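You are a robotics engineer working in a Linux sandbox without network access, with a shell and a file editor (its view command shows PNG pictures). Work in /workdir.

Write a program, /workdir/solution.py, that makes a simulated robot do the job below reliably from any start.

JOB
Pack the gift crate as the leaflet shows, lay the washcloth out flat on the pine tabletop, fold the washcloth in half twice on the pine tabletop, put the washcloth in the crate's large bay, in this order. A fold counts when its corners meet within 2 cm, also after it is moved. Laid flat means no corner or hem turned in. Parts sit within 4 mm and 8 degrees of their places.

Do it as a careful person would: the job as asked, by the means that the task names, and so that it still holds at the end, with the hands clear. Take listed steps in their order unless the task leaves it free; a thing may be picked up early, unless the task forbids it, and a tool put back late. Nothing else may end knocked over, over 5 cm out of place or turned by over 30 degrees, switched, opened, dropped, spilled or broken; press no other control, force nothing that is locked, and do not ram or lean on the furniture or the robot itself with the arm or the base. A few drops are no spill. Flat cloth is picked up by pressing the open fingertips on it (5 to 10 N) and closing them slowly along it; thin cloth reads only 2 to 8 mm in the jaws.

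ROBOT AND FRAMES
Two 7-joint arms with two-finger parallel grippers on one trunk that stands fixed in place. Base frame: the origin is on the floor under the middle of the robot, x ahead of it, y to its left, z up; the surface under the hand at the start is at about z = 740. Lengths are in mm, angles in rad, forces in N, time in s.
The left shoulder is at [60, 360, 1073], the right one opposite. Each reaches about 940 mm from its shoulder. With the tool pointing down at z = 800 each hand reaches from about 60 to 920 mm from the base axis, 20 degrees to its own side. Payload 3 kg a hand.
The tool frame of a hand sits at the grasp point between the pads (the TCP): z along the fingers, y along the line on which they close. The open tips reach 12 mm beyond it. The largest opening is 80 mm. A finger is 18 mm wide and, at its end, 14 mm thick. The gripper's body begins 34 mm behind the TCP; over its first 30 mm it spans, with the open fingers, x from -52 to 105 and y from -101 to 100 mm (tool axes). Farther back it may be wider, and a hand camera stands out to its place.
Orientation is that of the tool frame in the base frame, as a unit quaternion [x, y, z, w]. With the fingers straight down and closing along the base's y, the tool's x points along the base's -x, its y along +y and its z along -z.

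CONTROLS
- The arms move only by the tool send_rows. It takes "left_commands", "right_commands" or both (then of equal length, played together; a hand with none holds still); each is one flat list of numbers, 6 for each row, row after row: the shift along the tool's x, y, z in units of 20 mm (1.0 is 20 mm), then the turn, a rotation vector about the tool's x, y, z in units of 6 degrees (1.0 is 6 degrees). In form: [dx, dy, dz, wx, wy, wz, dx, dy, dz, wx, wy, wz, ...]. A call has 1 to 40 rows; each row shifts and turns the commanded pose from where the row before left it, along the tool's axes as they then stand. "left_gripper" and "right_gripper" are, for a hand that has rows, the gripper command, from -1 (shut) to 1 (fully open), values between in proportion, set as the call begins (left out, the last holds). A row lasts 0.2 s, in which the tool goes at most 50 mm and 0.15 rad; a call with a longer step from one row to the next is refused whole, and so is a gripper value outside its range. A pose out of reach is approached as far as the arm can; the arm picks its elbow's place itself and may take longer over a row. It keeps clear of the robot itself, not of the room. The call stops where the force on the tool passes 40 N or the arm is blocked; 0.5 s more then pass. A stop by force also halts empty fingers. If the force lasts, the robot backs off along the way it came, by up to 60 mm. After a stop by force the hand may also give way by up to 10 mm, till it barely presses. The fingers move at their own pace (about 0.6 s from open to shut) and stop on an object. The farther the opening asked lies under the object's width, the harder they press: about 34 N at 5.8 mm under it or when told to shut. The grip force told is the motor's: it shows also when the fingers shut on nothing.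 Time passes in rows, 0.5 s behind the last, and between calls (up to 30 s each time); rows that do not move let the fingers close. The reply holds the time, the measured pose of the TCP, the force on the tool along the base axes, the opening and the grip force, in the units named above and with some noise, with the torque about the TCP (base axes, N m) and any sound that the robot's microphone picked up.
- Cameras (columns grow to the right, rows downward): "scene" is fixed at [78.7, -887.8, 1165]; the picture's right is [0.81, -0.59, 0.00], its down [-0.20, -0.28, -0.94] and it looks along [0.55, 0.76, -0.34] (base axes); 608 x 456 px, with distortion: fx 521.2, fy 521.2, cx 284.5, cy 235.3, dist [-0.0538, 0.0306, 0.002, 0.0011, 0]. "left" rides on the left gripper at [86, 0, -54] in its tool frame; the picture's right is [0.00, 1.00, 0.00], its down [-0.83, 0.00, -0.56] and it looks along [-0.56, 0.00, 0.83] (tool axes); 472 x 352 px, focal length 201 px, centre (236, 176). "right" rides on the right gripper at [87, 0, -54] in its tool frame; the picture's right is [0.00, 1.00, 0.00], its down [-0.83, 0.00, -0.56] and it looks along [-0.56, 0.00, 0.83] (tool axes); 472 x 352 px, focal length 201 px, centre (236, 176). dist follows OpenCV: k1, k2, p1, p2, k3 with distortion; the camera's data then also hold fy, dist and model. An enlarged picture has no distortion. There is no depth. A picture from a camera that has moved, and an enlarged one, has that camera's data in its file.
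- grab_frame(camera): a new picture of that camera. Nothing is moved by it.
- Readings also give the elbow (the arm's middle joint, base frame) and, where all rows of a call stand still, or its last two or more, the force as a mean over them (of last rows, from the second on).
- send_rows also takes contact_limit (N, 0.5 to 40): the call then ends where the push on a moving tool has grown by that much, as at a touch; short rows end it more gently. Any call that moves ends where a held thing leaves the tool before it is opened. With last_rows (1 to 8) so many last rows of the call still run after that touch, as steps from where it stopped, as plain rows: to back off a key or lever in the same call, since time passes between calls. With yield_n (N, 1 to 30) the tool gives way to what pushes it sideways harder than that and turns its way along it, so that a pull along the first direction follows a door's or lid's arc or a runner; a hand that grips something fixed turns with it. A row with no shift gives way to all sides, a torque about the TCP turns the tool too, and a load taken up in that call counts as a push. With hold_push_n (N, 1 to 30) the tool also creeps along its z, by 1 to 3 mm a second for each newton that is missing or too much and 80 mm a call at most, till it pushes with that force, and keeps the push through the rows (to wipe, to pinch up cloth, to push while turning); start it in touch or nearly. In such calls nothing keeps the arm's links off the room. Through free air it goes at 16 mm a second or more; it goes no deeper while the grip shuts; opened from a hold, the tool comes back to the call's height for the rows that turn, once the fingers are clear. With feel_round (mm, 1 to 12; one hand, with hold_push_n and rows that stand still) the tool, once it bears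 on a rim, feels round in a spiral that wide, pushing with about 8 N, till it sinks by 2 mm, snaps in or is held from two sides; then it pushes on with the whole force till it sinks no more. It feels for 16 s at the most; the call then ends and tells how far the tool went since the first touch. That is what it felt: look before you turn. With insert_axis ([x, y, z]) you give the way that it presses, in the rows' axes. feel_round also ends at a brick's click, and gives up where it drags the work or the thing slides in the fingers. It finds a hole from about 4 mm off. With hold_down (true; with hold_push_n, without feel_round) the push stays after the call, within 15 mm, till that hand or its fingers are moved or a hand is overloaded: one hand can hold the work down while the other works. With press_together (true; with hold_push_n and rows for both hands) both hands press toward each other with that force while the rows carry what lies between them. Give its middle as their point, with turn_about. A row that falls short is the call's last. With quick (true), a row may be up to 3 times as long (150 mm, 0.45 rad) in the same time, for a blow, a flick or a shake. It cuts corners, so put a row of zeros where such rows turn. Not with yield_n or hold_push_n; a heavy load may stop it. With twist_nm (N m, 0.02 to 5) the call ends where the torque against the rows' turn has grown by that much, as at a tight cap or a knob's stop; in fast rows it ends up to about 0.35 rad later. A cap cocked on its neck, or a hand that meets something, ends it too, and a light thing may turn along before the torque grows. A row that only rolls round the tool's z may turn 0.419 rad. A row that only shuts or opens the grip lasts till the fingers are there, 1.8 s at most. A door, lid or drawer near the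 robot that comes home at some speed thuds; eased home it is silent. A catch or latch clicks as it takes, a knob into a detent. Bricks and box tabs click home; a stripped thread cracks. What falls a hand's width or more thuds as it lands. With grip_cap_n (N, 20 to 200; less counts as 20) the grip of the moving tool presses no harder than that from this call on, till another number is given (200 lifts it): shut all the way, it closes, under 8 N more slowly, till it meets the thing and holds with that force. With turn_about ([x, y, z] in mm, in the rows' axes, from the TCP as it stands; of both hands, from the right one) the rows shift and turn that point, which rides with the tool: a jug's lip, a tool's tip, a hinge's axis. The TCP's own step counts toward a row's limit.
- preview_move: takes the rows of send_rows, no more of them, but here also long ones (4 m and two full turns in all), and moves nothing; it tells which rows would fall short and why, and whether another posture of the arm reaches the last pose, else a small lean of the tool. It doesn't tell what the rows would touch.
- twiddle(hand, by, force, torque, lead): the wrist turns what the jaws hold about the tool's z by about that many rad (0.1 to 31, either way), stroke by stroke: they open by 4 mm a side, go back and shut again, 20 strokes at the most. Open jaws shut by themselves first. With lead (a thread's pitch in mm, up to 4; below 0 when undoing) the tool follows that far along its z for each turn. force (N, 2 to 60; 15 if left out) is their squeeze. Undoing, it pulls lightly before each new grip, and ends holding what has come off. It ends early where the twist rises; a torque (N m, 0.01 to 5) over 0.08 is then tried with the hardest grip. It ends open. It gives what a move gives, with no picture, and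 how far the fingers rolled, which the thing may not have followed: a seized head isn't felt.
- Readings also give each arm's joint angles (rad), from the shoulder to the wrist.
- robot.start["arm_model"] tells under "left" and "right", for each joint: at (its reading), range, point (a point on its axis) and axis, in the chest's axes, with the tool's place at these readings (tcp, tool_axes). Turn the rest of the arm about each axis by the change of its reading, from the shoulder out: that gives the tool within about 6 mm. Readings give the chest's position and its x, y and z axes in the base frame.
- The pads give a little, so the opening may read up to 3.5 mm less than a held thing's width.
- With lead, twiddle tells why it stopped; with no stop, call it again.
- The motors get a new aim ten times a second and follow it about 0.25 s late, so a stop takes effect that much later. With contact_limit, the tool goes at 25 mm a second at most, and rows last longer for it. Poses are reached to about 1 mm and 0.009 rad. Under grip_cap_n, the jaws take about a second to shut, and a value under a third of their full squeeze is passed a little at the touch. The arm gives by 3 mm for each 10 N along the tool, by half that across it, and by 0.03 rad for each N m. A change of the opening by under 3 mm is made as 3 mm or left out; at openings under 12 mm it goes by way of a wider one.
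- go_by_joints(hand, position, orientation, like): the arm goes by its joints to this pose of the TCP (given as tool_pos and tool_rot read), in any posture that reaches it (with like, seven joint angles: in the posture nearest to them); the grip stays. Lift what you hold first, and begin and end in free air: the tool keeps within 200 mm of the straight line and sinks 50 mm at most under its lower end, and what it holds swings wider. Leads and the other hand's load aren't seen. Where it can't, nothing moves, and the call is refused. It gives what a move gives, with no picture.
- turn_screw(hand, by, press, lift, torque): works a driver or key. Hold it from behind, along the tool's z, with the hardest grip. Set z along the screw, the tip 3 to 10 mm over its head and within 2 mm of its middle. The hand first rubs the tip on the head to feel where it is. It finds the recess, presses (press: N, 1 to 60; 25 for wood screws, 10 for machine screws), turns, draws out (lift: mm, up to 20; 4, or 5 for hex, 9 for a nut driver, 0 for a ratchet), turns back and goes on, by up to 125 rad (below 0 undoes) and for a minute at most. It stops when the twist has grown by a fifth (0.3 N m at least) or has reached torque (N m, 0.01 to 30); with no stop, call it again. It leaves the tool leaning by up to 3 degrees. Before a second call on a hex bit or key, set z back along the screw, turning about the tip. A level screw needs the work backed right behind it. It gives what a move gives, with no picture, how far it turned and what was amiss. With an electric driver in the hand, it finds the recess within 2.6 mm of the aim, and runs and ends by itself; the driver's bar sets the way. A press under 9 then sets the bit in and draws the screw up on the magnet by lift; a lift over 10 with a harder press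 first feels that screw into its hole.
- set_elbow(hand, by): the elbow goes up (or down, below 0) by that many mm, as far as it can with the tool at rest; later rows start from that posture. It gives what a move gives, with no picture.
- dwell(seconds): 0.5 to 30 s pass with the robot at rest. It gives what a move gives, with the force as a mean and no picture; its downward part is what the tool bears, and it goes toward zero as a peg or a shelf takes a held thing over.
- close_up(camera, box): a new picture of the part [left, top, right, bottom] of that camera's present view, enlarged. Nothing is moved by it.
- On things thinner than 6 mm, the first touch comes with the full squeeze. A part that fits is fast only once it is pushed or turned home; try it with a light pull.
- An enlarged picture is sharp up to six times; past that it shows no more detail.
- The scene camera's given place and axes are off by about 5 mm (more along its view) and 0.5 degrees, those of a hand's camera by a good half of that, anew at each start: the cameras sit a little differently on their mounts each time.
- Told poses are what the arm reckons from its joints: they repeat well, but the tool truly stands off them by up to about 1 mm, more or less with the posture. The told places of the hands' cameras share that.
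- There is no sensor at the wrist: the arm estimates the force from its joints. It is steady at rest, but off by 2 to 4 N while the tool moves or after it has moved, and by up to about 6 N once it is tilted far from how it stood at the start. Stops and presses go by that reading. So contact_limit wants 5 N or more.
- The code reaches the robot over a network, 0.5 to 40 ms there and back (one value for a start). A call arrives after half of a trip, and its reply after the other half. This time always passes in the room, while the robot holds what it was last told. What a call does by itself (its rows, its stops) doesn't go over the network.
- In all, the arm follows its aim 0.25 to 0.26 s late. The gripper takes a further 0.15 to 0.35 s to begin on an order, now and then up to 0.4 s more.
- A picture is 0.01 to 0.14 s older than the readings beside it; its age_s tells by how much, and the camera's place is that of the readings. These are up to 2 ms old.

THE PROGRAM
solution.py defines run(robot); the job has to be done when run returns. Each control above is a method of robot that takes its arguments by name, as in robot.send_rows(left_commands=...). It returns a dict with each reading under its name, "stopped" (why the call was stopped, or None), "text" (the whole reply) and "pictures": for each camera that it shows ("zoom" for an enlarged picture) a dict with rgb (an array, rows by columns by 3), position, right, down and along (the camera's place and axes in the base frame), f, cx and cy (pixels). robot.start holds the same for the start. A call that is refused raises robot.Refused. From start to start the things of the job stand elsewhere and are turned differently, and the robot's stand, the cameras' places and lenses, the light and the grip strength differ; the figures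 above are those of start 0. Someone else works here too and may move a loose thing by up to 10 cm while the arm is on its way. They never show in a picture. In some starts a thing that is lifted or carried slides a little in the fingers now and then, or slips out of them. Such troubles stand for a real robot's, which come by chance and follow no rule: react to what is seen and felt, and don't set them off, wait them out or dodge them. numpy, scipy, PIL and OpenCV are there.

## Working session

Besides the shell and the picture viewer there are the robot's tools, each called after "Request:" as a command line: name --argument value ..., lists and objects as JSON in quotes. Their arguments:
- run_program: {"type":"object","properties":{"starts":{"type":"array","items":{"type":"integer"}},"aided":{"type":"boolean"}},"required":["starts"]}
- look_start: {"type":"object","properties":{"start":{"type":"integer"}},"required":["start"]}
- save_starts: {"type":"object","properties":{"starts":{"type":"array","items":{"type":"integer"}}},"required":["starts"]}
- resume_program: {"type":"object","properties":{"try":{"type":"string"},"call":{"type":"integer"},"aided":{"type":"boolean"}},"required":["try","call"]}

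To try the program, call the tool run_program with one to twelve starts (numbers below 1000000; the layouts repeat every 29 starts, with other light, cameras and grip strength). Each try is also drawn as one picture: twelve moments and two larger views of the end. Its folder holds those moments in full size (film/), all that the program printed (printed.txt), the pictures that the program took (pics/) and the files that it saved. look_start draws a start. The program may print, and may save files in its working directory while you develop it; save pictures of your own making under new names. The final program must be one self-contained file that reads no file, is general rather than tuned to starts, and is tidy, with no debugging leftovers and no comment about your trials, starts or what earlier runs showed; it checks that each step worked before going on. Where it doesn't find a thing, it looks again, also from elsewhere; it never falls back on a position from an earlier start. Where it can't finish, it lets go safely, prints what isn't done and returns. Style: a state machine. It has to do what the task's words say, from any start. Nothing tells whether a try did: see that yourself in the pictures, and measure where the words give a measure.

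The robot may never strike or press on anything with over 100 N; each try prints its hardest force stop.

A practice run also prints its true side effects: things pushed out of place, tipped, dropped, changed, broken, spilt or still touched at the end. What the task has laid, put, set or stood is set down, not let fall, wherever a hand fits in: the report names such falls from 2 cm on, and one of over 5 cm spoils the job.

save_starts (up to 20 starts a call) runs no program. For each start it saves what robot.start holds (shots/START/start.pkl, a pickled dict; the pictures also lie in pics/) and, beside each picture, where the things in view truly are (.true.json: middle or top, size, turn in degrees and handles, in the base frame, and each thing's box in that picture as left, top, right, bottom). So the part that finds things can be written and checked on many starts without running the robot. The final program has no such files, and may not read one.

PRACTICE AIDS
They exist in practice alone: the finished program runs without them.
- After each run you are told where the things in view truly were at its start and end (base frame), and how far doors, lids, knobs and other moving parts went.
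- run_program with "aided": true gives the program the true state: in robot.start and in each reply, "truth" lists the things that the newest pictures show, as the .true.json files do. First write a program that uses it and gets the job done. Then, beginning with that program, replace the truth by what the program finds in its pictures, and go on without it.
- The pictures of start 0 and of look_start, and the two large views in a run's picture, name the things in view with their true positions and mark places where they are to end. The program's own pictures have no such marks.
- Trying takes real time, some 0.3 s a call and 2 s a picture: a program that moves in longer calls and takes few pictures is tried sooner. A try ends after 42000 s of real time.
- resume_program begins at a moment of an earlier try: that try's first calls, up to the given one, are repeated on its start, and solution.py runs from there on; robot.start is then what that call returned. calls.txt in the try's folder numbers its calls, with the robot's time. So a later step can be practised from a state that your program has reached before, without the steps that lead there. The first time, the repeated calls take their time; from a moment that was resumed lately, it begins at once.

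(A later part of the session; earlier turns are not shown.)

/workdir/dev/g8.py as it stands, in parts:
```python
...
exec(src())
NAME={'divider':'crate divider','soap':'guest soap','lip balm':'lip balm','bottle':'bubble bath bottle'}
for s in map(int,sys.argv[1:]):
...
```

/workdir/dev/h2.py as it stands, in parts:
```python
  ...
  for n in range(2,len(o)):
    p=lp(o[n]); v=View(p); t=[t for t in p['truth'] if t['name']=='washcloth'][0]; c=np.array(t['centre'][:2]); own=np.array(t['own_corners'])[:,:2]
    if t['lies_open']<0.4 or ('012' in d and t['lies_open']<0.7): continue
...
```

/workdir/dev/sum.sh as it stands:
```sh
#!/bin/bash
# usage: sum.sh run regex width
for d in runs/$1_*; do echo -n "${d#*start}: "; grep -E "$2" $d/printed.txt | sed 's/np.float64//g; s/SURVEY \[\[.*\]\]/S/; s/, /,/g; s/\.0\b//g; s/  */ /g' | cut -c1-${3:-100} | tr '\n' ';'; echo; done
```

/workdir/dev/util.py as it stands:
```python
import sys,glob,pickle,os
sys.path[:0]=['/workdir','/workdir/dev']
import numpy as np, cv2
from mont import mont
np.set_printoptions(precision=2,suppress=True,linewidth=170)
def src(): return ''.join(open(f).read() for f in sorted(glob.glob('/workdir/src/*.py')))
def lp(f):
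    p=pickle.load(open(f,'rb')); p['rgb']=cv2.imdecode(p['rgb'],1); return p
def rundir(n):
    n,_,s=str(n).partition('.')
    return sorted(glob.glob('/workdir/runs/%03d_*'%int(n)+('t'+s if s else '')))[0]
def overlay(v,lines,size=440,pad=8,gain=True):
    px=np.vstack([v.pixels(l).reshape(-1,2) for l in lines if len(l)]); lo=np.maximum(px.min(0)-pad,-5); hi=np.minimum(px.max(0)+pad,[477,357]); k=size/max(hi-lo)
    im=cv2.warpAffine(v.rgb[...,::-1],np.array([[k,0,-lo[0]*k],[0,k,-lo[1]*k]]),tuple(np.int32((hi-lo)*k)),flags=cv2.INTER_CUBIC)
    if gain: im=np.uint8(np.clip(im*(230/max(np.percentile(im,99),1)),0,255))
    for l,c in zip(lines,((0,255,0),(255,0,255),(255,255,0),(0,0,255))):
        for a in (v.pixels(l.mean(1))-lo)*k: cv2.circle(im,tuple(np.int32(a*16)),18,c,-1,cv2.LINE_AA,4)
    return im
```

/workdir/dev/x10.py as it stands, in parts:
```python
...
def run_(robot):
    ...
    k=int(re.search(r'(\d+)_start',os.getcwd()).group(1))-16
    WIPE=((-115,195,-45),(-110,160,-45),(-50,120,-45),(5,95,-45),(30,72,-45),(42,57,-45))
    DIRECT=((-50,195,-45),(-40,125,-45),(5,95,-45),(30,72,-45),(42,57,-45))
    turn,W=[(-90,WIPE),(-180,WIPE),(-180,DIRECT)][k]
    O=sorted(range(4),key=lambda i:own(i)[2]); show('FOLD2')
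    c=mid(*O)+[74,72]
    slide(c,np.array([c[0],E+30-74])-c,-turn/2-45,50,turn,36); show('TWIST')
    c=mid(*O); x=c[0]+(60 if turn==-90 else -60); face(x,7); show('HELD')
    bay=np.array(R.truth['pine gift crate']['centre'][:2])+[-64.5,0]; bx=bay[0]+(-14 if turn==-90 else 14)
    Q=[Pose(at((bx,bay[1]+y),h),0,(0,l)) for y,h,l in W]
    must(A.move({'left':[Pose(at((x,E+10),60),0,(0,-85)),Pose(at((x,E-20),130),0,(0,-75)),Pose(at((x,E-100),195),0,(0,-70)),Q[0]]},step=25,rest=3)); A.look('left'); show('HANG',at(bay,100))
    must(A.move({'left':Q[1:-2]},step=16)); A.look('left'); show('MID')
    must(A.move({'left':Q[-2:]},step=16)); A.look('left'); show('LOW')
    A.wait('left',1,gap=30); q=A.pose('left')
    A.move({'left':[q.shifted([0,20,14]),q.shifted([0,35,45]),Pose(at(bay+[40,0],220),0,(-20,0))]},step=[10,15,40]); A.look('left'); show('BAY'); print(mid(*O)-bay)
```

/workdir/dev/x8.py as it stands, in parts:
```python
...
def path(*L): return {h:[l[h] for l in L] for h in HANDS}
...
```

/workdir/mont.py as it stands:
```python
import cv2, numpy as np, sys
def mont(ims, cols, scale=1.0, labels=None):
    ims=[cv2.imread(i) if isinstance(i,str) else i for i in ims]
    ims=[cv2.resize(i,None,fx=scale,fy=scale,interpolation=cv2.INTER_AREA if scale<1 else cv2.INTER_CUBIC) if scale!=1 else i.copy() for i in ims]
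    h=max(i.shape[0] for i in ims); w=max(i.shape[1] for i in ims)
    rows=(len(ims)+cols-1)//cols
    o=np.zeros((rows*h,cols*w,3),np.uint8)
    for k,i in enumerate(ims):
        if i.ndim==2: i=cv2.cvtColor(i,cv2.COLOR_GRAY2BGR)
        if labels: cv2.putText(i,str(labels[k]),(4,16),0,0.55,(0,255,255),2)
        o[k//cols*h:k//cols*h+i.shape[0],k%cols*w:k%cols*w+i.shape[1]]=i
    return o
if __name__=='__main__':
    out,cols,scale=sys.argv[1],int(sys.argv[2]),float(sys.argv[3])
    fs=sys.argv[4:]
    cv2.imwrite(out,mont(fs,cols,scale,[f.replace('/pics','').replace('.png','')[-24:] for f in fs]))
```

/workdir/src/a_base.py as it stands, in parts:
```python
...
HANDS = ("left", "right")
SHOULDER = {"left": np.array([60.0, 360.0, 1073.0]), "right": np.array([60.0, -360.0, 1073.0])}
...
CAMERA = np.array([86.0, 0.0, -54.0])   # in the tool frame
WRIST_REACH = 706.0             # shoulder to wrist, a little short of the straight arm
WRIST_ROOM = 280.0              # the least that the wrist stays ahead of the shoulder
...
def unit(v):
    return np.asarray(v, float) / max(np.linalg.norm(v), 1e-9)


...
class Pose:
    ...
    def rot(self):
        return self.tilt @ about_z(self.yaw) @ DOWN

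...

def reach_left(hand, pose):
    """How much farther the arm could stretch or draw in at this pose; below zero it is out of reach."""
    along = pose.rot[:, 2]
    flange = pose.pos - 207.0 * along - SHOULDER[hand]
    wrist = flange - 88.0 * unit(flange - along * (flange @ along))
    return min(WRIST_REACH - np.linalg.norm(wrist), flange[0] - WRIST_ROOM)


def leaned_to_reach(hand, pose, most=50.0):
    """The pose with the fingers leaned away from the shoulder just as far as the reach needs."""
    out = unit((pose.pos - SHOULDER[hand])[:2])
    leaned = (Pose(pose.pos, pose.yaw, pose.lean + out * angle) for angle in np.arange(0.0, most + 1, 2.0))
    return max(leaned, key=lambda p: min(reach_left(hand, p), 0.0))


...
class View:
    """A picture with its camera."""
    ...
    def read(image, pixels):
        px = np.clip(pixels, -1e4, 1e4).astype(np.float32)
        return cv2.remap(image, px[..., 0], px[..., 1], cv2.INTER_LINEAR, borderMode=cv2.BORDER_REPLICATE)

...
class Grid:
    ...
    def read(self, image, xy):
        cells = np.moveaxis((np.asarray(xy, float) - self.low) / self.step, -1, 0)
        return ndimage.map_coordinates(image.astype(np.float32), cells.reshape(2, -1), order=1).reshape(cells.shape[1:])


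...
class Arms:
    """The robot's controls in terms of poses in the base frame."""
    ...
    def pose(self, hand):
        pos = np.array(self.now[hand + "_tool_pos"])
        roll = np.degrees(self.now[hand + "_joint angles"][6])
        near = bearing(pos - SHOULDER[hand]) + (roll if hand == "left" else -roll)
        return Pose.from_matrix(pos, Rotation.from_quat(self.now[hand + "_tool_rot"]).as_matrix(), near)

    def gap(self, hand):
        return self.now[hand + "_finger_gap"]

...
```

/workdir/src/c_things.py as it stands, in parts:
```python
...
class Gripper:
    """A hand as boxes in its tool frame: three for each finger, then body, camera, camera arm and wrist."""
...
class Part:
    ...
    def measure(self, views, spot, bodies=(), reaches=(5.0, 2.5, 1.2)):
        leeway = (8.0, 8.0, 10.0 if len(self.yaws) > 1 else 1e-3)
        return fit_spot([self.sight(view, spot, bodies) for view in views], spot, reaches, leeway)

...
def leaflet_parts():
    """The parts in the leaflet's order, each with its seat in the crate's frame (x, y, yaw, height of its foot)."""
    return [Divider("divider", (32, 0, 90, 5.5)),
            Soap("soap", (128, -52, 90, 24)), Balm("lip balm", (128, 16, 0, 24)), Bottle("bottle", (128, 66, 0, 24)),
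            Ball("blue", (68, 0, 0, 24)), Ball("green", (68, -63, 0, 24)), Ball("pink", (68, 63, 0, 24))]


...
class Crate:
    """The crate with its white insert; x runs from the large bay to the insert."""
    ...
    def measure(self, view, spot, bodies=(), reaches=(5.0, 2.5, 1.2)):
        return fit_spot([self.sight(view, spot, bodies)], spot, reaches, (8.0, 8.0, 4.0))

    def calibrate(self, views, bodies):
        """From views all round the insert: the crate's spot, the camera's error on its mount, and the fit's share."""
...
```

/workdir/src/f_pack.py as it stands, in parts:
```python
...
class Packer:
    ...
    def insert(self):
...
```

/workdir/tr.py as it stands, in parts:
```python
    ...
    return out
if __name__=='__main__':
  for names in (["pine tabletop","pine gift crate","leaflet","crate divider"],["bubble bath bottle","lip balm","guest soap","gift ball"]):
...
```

View /workdir/tmp/a.png

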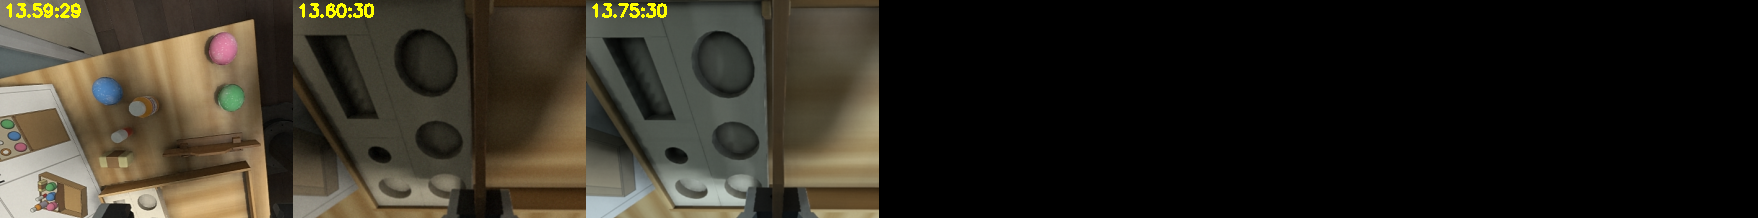

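```bash
cd /workdir; cat > dev/h3.py <<'E'
import sys; sys.path.insert(0,'dev')
from util import *
exec(src())
def pose_of(p,h='right'):
    a=Arms.__new__(Arms); a.now=p['read']; return a.pose(h),a.gap(h)
def truth(p,name):
    return [t for t in p['truth'] or [] if t['name']==name]
def load(run):
    f=f'tmp/cal{run}.pkl'
    C=pickle.load(open(f,'rb')) if os.path.exists(f) else {}
    out={}
    for d in sorted(glob.glob(f'runs/{run}_*')):
        P={int(x[-7:-4]):lp(x) for x in sorted(glob.glob(d+'/c*.pkl'))}
        if d not in C:
            k=[n for n in P if P[n]['cam']=='right']; cr=Crate(leaflet_parts())
            cr.spot=np.r_[truth(P[k[1]],'pine gift crate')[0]['centre'][:2],0,0]
            C[d]=cr.calibrate([View(P[n]) for n in k[1:6]],[[Gripper(*pose_of(P[n]))] for n in k[1:6]])
        out[int(d.split('start')[1])]=P,C[d]
    pickle.dump(C,open(f,'wb')); return out
if __name__=='__main__':
    D=load('013'); ims=[]; lab=[]
    for s,(P,(spot,mount,share)) in D.items():
        k=[n for n in P if P[n]['cam']=='right']; dv=leaflet_parts()[0]; o=''
        for name in ('crate divider','guest soap','lip balm','bubble bath bottle','pine gift crate','washcloth'):
            c=[(n,t['centre']) for n in list(P)[:22] for t in truth(P[n],name)]
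            j=[(b[0],np.subtract(b[1],a[1]).tolist()) for a,b in zip(c,c[1:]) if np.linalg.norm(np.subtract(a[1],b[1]))>6]
            if j and abs(j[0][1][2])<3: print('   jump',s,name,j[0])
        t=truth(P[k[6]],'crate divider')[0]; tr=np.r_[t['centre'][:2],t['yaw'],5]
        for ns in ([k[6]],[k[7]],k[6:8],[k[9]]):
            f,sh=dv.measure([View(P[n],mount) for n in ns],tr+[1.5,0,0,0]); o+=' %s %.2f'%((f-tr)[:3].round(1),sh)
        print(s,o)
        if s in(59,60,75,70):
            for n in [k[7]]+k[9:12]: ims.append(np.uint8(np.clip(P[n]['rgb'][...,::-1]*(230/np.percentile(P[n]['rgb'],99)),0,255))); lab.append(f'{s}:{n}')
    cv2.imwrite('tmp/a.png',mont(ims,4,0.8,lab))
E
python3 dev/h3.py
```

```text
58  [-0.3 -0.6 -0.7] 0.51 [ 1.  -1.1  1. ] 0.51 [0.6 0.4 0.1] 0.56 [ 0.4  0.1 -0. ] 0.66
59  [0.5 1.5 0.4] 0.61 [0.  1.2 0.1] 0.59 [0.3 1.4 0.4] 0.64 [0.5 1.5 0.5] 0.54
60  [-0.   2.2 -0.2] 0.54 [-0.1  2.3 -0.2] 0.59 [-0.1  2.3 -0.2] 0.57 [-0.9  2.1 -0.1] 0.70
61  [-0.  -0.5  0.4] 0.60 [ 0.3 -0.2  0.4] 0.66 [ 0.3 -0.4  0.5] 0.57 [-0.3  0.2  0.3] 0.67
63  [ 2.1  0.7 -0.2] 0.56 [2.3 2.6 0.7] 0.70 [2.4 2.2 1. ] 0.51 [0.9 2.2 0.6] 0.69
70  [ 1.6  2.1 -0.1] 0.56 [1.6 0.4 0.9] 0.60 [ 1.6  2.  -0.2] 0.57 [ 1.4  1.5 -0.3] 0.71
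73  [0.3 2.  0.5] 0.70 [0.8 1.8 0.4] 0.64 [0.7 1.9 0.5] 0.64 [1.5 0.  0. ] 0.00
75  [-0.3  1.1  0.1] 0.67 [ 0.3  0.4 -0.1] 0.66 [ 0.3  0.5 -0.2] 0.51 [-0.3  0.2 -0. ] 0.68
76  [-0.5  2.5  0.1] 0.69 [0.7 2.7 0. ] 0.63 [0.5 2.5 0.1] 0.54 [-0.3  2.5  0. ] 0.64
77  [ 1.4  0.2 -0.2] 0.60 [ 1.   0.2 -0.2] 0.66 [ 1.   0.2 -0.2] 0.64 [ 0.4  0.9 -0.3] 0.67
79  [-0.   2.  -0.3] 0.70 [0.9 0.4 0.5] 0.57 [ 0.5  1.8 -0.4] 0.59 [ 0.1  2.1 -0.5] 0.66
   jump 85 guest soap (38, [26.0, -61.0, 0.0])
85  [-0.1  0.8  0.3] 0.64 [1.3 0.9 0.5] 0.66 [1.2 0.8 0.4] 0.61 [0.5 0.7 0.4] 0.67
```

View /workdir/tmp/a.png

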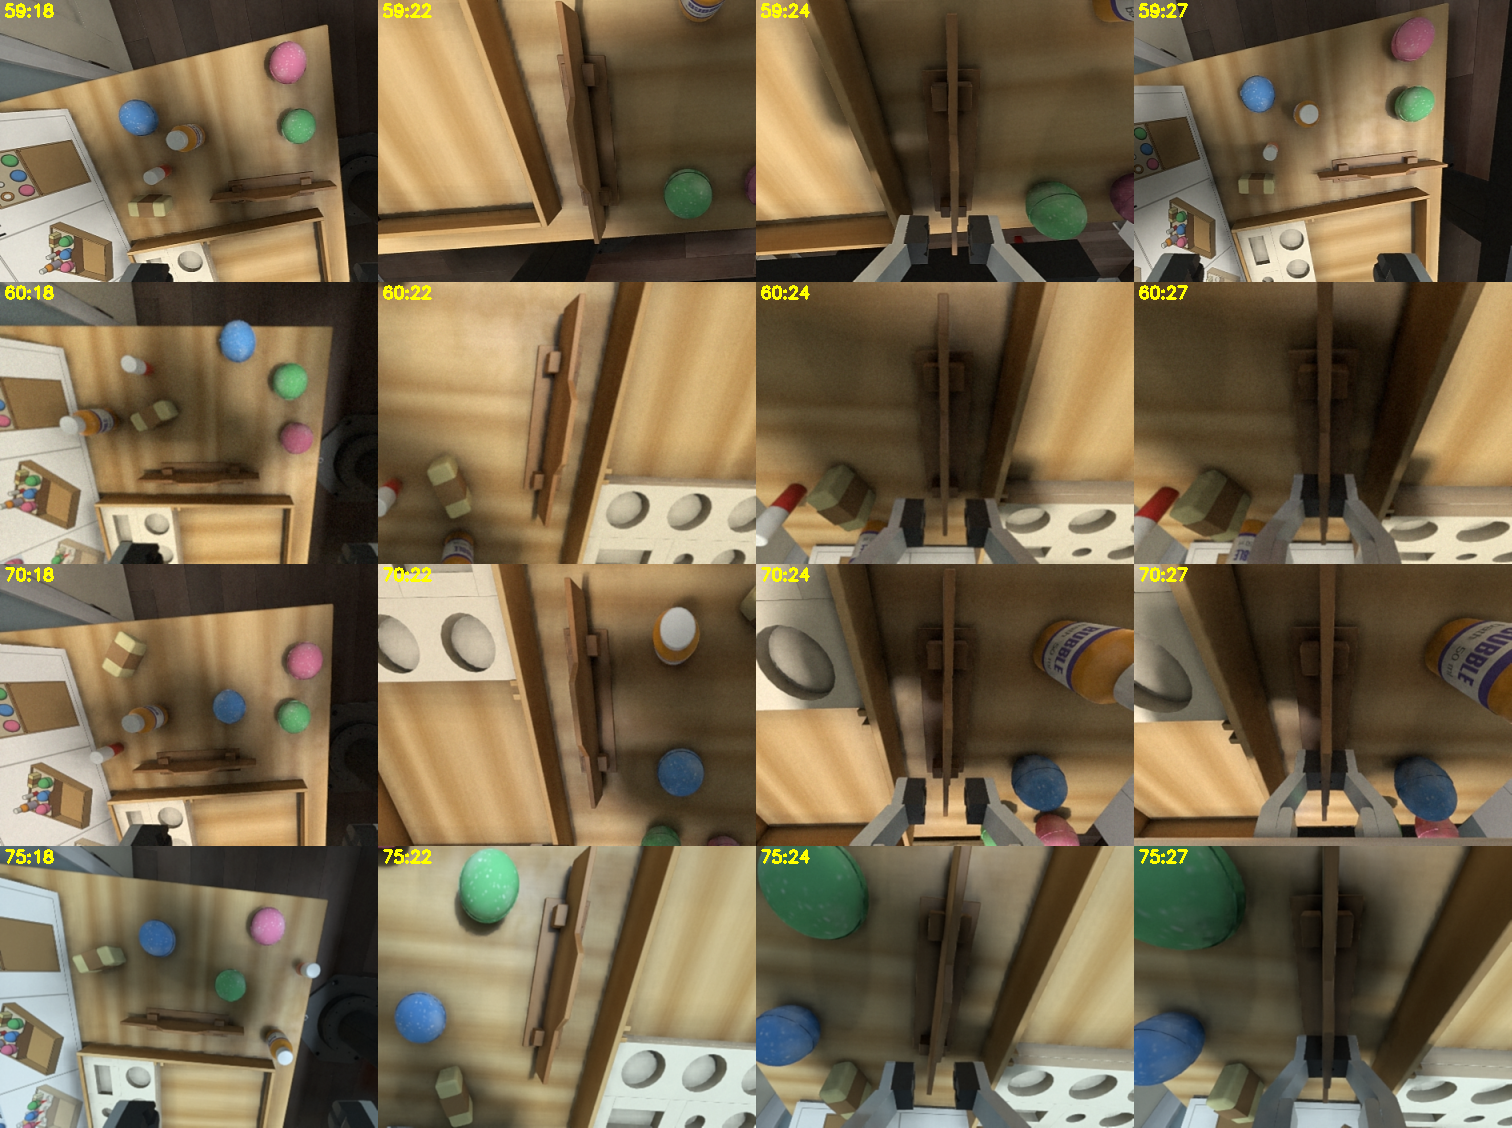

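```bash
cd /workdir; grep -n -B7 -m1 "at its end" runs/013_start70/printed.txt | grep -v "~" | cut -c1-420; python3 - <<'E'
import sys; sys.path.insert(0,'dev')
from util import *
for f in sorted(glob.glob('runs/013_start70/c*.pkl'))[2::2]:
    r=lp(f)['read']; print(f[-7:-4],r['right_tool_pos'],np.round(r['right_joint angles'],2),r['right_elbow'])
s=pickle.load(open('shots/0/start.pkl','rb')); m=s['arm_model']['right']; print([j['range'] for j in (m['joints'] if isinstance(m,dict) and 'joints' in m else [])] or m)
E
dev/sum.sh 013 "DEPTH" 50 | grep -E "^(58|61|85|70)" | sed 's/DEPTH //g' | sed -E 's/([0-9]\.[0-9])[0-9e+-]+/\1/g'
```

```text
165-  #109 t163.8 R[29] [394.8,-365.5,823.5] y179.9 l[10.2,0.1] F[1.3,1.7,-0.5] g64.0 
166-  #110 close_up {'camera': 'right', 'box': [142, 121, 332, 280]}
167-  #111 t166.6 R[11] [395.8,-366.6,771.4] y179.9 l[9.9,-0.4] F[4.7,1.0,-1.2] g64.0 contact_limit=7
168-  #112 t168.2 R[1] [395.7,-366.6,771.3] y179.9 l[9.9,-0.4] F[4.6,0.9,-1.4] g47.1 grip_cap_n=30
169-  #113 close_up {'camera': 'right', 'box': [134, 168, 340, 352]}
170-  #114 t169.1 R[2] [395.3,-367.1,793.2] y179.9 l[9.9,-0.4] F[2.8,2.1,-3.2] g47.1 
172:  #115 t173.6 R[20] [506.4,-192.9,870.9] y202.1 l[9.2,3.3] F[0.7,2.0,-2.7] g47.1  TXT right hand out of reach,approached as far as the arm can: row 11 (row 11: joint 5,6 at its end (1 is at the shoulder); short by 20.0 mm and 0.035 rad)
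006 [633.3, -21.2, 934.3] [ 0.3   0.52  0.26  1.72 -0.16  0.93  0.61] [269.1, -272.0, 1308.0]
010 [533.0, -60.3, 934.1] [-0.06  0.26  0.63  2.17 -0.23  0.76 -1.39] [209.9, -319.9, 1360.0]
014 [607.1, -176.8, 933.8] [-0.5   0.39  0.86  2.09 -0.4   0.83 -2.88] [239.1, -387.1, 1345.0]
018 [469.9, -274.5, 1030.8] [-0.31 -0.35  0.58  2.49 -0.07  1.03 -1.22] [33.9, -303.9, 1394.2]
022 [524.1, -297.6, 928.1] [-0.64 -0.08  0.79  2.63  0.06  0.36 -3.02] [120.8, -332.0, 1393.0]
027 [568.8, -223.6, 791.2] [-0.39  0.56  0.59  2.24 -0.67  0.51 -2.39] [287.9, -404.2, 1302.7]
031 [588.7, -73.4, 842.6] [ 0.07  0.54  0.43  2.02 -0.36  0.65 -0.84] [283.1, -309.0, 1305.9]
040 [642.3, -392.1, 813.0] [ 0.01  0.52 -0.06  2.09  0.06  0.53  0.64] [287.1, -363.1, 1307.1]
046 [684.8, -127.0, 830.5] [ 0.25  0.68  0.12  1.74 -0.11  0.73  0.43] [311.0, -286.2, 1267.9]
052 [683.9, -122.9, 835.6] [ 0.26  0.67  0.12  1.74 -0.11  0.74  0.43] [309.0, -284.1, 1271.1]
057 [699.4, -258.1, 785.6] [ 0.08  0.72  0.08  1.81 -0.09  0.62  0.21] [328.0, -331.9, 1257.0]
061 [684.4, -56.6, 841.3] [ 0.34  0.73  0.13  1.61 -0.11  0.81  0.52] [313.1, -257.9, 1253.1]
068 [625.0, -304.4, 857.0] [-0.44  0.45  0.53  2.15 -0.39  0.63 -1.99] [259.9, -408.0, 1327.0]
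074 [684.2, -5.5, 849.7] [ 0.12  0.86  0.51  1.46 -0.48  0.94 -1.59] [340.1, -285.1, 1224.0]
080 [684.6, -5.7, 879.9] [ 0.11  0.82  0.52  1.46 -0.45  0.99 -1.6 ] [333.0, -287.2, 1236.8]
085 [506.3, -313.0, 772.1] [-0.3   0.44  0.22  2.51 -1.14  0.09 -2.12] [263.0, -404.0, 1325.1]
089 [625.1, -71.9, 828.2] [-0.07  0.66  0.55  1.96 -0.78  0.57 -2.13] [310.9, -334.0, 1279.9]
096 [412.0, -291.2, 823.1] [ 0.32  0.06 -0.11  2.85  0.05  0.24  1.73] [158.1, -338.0, 1384.2]
102 [624.1, -134.1, 827.8] [ 0.37  0.54  0.01  2.   -0.02  0.61  1.18] [275.9, -275.3, 1303.1]
108 [624.5, -133.3, 847.0] [ 0.37  0.5   0.02  2.   -0.01  0.65  1.17] [268.0, -279.0, 1310.9]
113 [395.7, -366.6, 771.3] [-0.5   0.34  0.2   2.65 -2.01  0.02 -1.45] [228.0, -432.8, 1343.0]
{'at': [0.04206, -0.30543, 0.00297, 2.34869, 0.00105, 1.09659, 0.04468], 'range': [[-2.86234, 2.86234], [-1.72788, 1.72788], [-2.86234, 2.86234], [0.10472, 3.03687], [-2.86234, 2.86234], [-0.57596, 3.12414], [-3.64774, 2.07694]], 'point': [[60.0, -360.0, 0.0], [60.0, -360.0, 0.0], [-34.9, -364.0, 301.4], [43.7, -360.4, 326.2], [422.8, -343.5, 224.9], [422.8, -343.5, 224.9], [510.9, -339.6, 118.0]], 'axis': [[0.0, 0.0, 1.0], [-0.042, 0.9991, 0.0], [-0.3005, -0.0126, 0.9537], [-0.0449, 0.999, -0.0009], [0.8896, 0.0396, -0.4551], [-0.0444, 0.999, 0.0], [0.0018, 0.0001, -1.0]], 'slides': [False, False, False, False, False, False, False], 'tcp': [511.0, -339.6, 18.0], 'tool_axes': [[-1.0, 0.0003, -0.0018], [0.0002, 1.0, 0.0001], [0.0018, 0.0001, -1.0]]}
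58: divider (0,0) 6.1;soap (0,0) 5.8;soap (0,0) 34;soap (0,0) 22.8;lip balm (0,0) 23.8;bottle (0,0) 24;blue ball (0,0) 30.2;blue ball (0,0) 30.1;blue ball [1.1 0. ] 31.1;blue ball [-1.1 0. ] 28.4;green ball (0,0) 24;pink ball (0,0) 33.5;pink ball (0,0) 43.6;pink ball [1.1 0. ] 47.1;pink ball [-1.1 0. ] 44.8;pink ball [0. 1.1] 45.7;pink ball [-0. -1.1] 46.8;
61: divider (0,0) 5.8;soap (0,0) 24.1;lip balm (0,0) 23.9;bottle (0,0) 24.2;blue ball (0,0) 24;green ball (0,0) 24;pink ball (0,0) 24.1;
70: divider (0,0) 31.8;divider (0,0) 6;soap (0,0) 24;lip balm (0,0) 23.1;bottle (0,0) 24.1;blue ball (0,0) 24.3;green ball (0,0) 24.1;
85: divider (0,0) 6.1;soap (0,0) 6.1;soap (0,0) 23.1;lip balm (0,0) 23.6;bottle (0,0) 24.2;blue ball (0,0) 23.8;green ball (0,0) 26.8;pink ball (0,0) 23.9;
```

```bash
cd /workdir; python3 - <<'E'
s=open('src/a_base.py').read()
a=s.index('def reach_left'); b=s.index('def leaned_to_reach')
s=s[:a]+'''def wrist_bend(wrist, along):
    """How far (degrees) the tool is bent down or aside from the forearm, with the elbow up."""
    far, out = np.linalg.norm(wrist), unit(wrist[:2])
    elbow = np.arccos(np.clip((FOREARM ** 2 + far ** 2 - UPPER_ARM ** 2) / (2 * FOREARM * far), -1, 1))
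    forearm = np.arccos(-wrist[2] / far) - elbow - FOREARM_CRANK
    aside = np.arcsin(abs(along[1] * out[0] - along[0] * out[1]))
    return np.degrees(forearm - np.arctan2(along[:2] @ out, -along[2]) + 0.6 * aside)


def reach_left(hand, pose):
    """How much farther the arm could stretch, draw in or straighten its wrist; below zero the pose is out of reach."""
    along = pose.rot[:, 2]
    flange = pose.pos - 207.0 * along - SHOULDER[hand]
    wrist = flange - 88.0 * unit(flange - along * (flange @ along))
    return min(WRIST_REACH - np.linalg.norm(wrist), flange[0] - WRIST_ROOM, 3.0 * (wrist_bend(wrist, along) - WRIST_BEND))


'''+s[b:]
s=s.replace('''WRIST_REACH = 706.0 ''','''UPPER_ARM, FOREARM = 326.6, 392.8
FOREARM_CRANK = 0.212           # between the forearm's axis and the line from elbow to wrist
WRIST_BEND = 12.0               # a straighter wrist may flip over
WRIST_REACH = 706.0 ''')
open('src/a_base.py','w').write(s)
import sys; sys.path.insert(0,'dev')
from util import *
exec(src())
R=[]
for f in glob.glob('runs/01[0-7]_*/c*.pkl'):
    p=pickle.load(open(f,'rb'))
    for h in HANDS:
        a=Arms.__new__(Arms); a.now=p['read']; q=a.pose(h); along=q.rot[:,2]
        fl=q.pos-207*along-SHOULDER[h]; w=fl-88*unit(fl-along*(fl@along)); j=np.degrees(p['read'][h+'_joint angles'])
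        R.append((wrist_bend(w,along),j[5],j[4],*q.pos,*q.lean,q.yaw,h=='left'))
R=np.unique(np.round(R),axis=0); print(R[:22].astype(int))
for lo in range(0,60,6):
    k=(R[:,0]>=lo)&(R[:,0]<lo+6)
    if k.any(): print(lo,k.sum(),'j6 min',R[k,1].min(),'mean',R[k,1].mean().round(),'|j5| max',abs(R[k,2]).max())
E
```

```text
[[ -16  -16    1  445  -29  781   18  -18  -45    1]
 [ -16    1 -115  396 -367  771   10    0  180    0]
 [ -10  -11  -21  447  -81  781   18  -18  -45    1]
 [  -9    2  -90  450 -399  771   10    0  180    0]
 [  -9   13  -94  452 -399  772   10    0  180    0]
 [  -8  -11    5  539   28  782   18  -18  -45    1]
 [  -5   -2  -58  395 -366  824   10    0  180    0]
 [  -2   -7   -1  596  119  782   17  -18  -45    1]
 [  -2    5  -65  506 -313  772   10    0  180    0]
 [   0    4  -53  450 -397  824   10    0  180    0]
 [   1    2   24  370 -346  786    0    0    0    0]
 [   1    9  -63  538 -325  772   10    2  195    0]
 [   1   10  -68  450 -398  822   10    0  180    0]
 [   1   14  -85  382 -387  771    3  -10  105    0]
 [   2    2    2  369 -346  786    0    0    0    0]
 [   3    0   71  478  -34  797    0  -45    0    1]
 [   3    3    7  410 -291  772    0    0  -90    0]
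 [   3    4  -26  397 -448  771    0    0   15    0]
 [   4    8  -45  398 -240  771    0    0  135    0]
 [   5    5  -15  393 -315  787    0    0    0    0]
 [   6    3   69  478  -70  834    0  -45    0    1]
 [   6    7  -17  445 -322  772    0    0  -75    0]]
0 11 j6 min 0.0 mean 6.0 |j5| max 85.0
6 20 j6 min 1.0 mean 9.0 |j5| max 78.0
12 36 j6 min 10.0 mean 17.0 |j5| max 73.0
18 42 j6 min 14.0 mean 23.0 |j5| max 69.0
24 52 j6 min 19.0 mean 28.0 |j5| max 55.0
30 78 j6 min 30.0 mean 35.0 |j5| max 60.0
36 64 j6 min 35.0 mean 41.0 |j5| max 50.0
42 112 j6 min 38.0 mean 47.0 |j5| max 58.0
48 97 j6 min 42.0 mean 52.0 |j5| max 55.0
54 104 j6 min 49.0 mean 58.0 |j5| max 46.0
```

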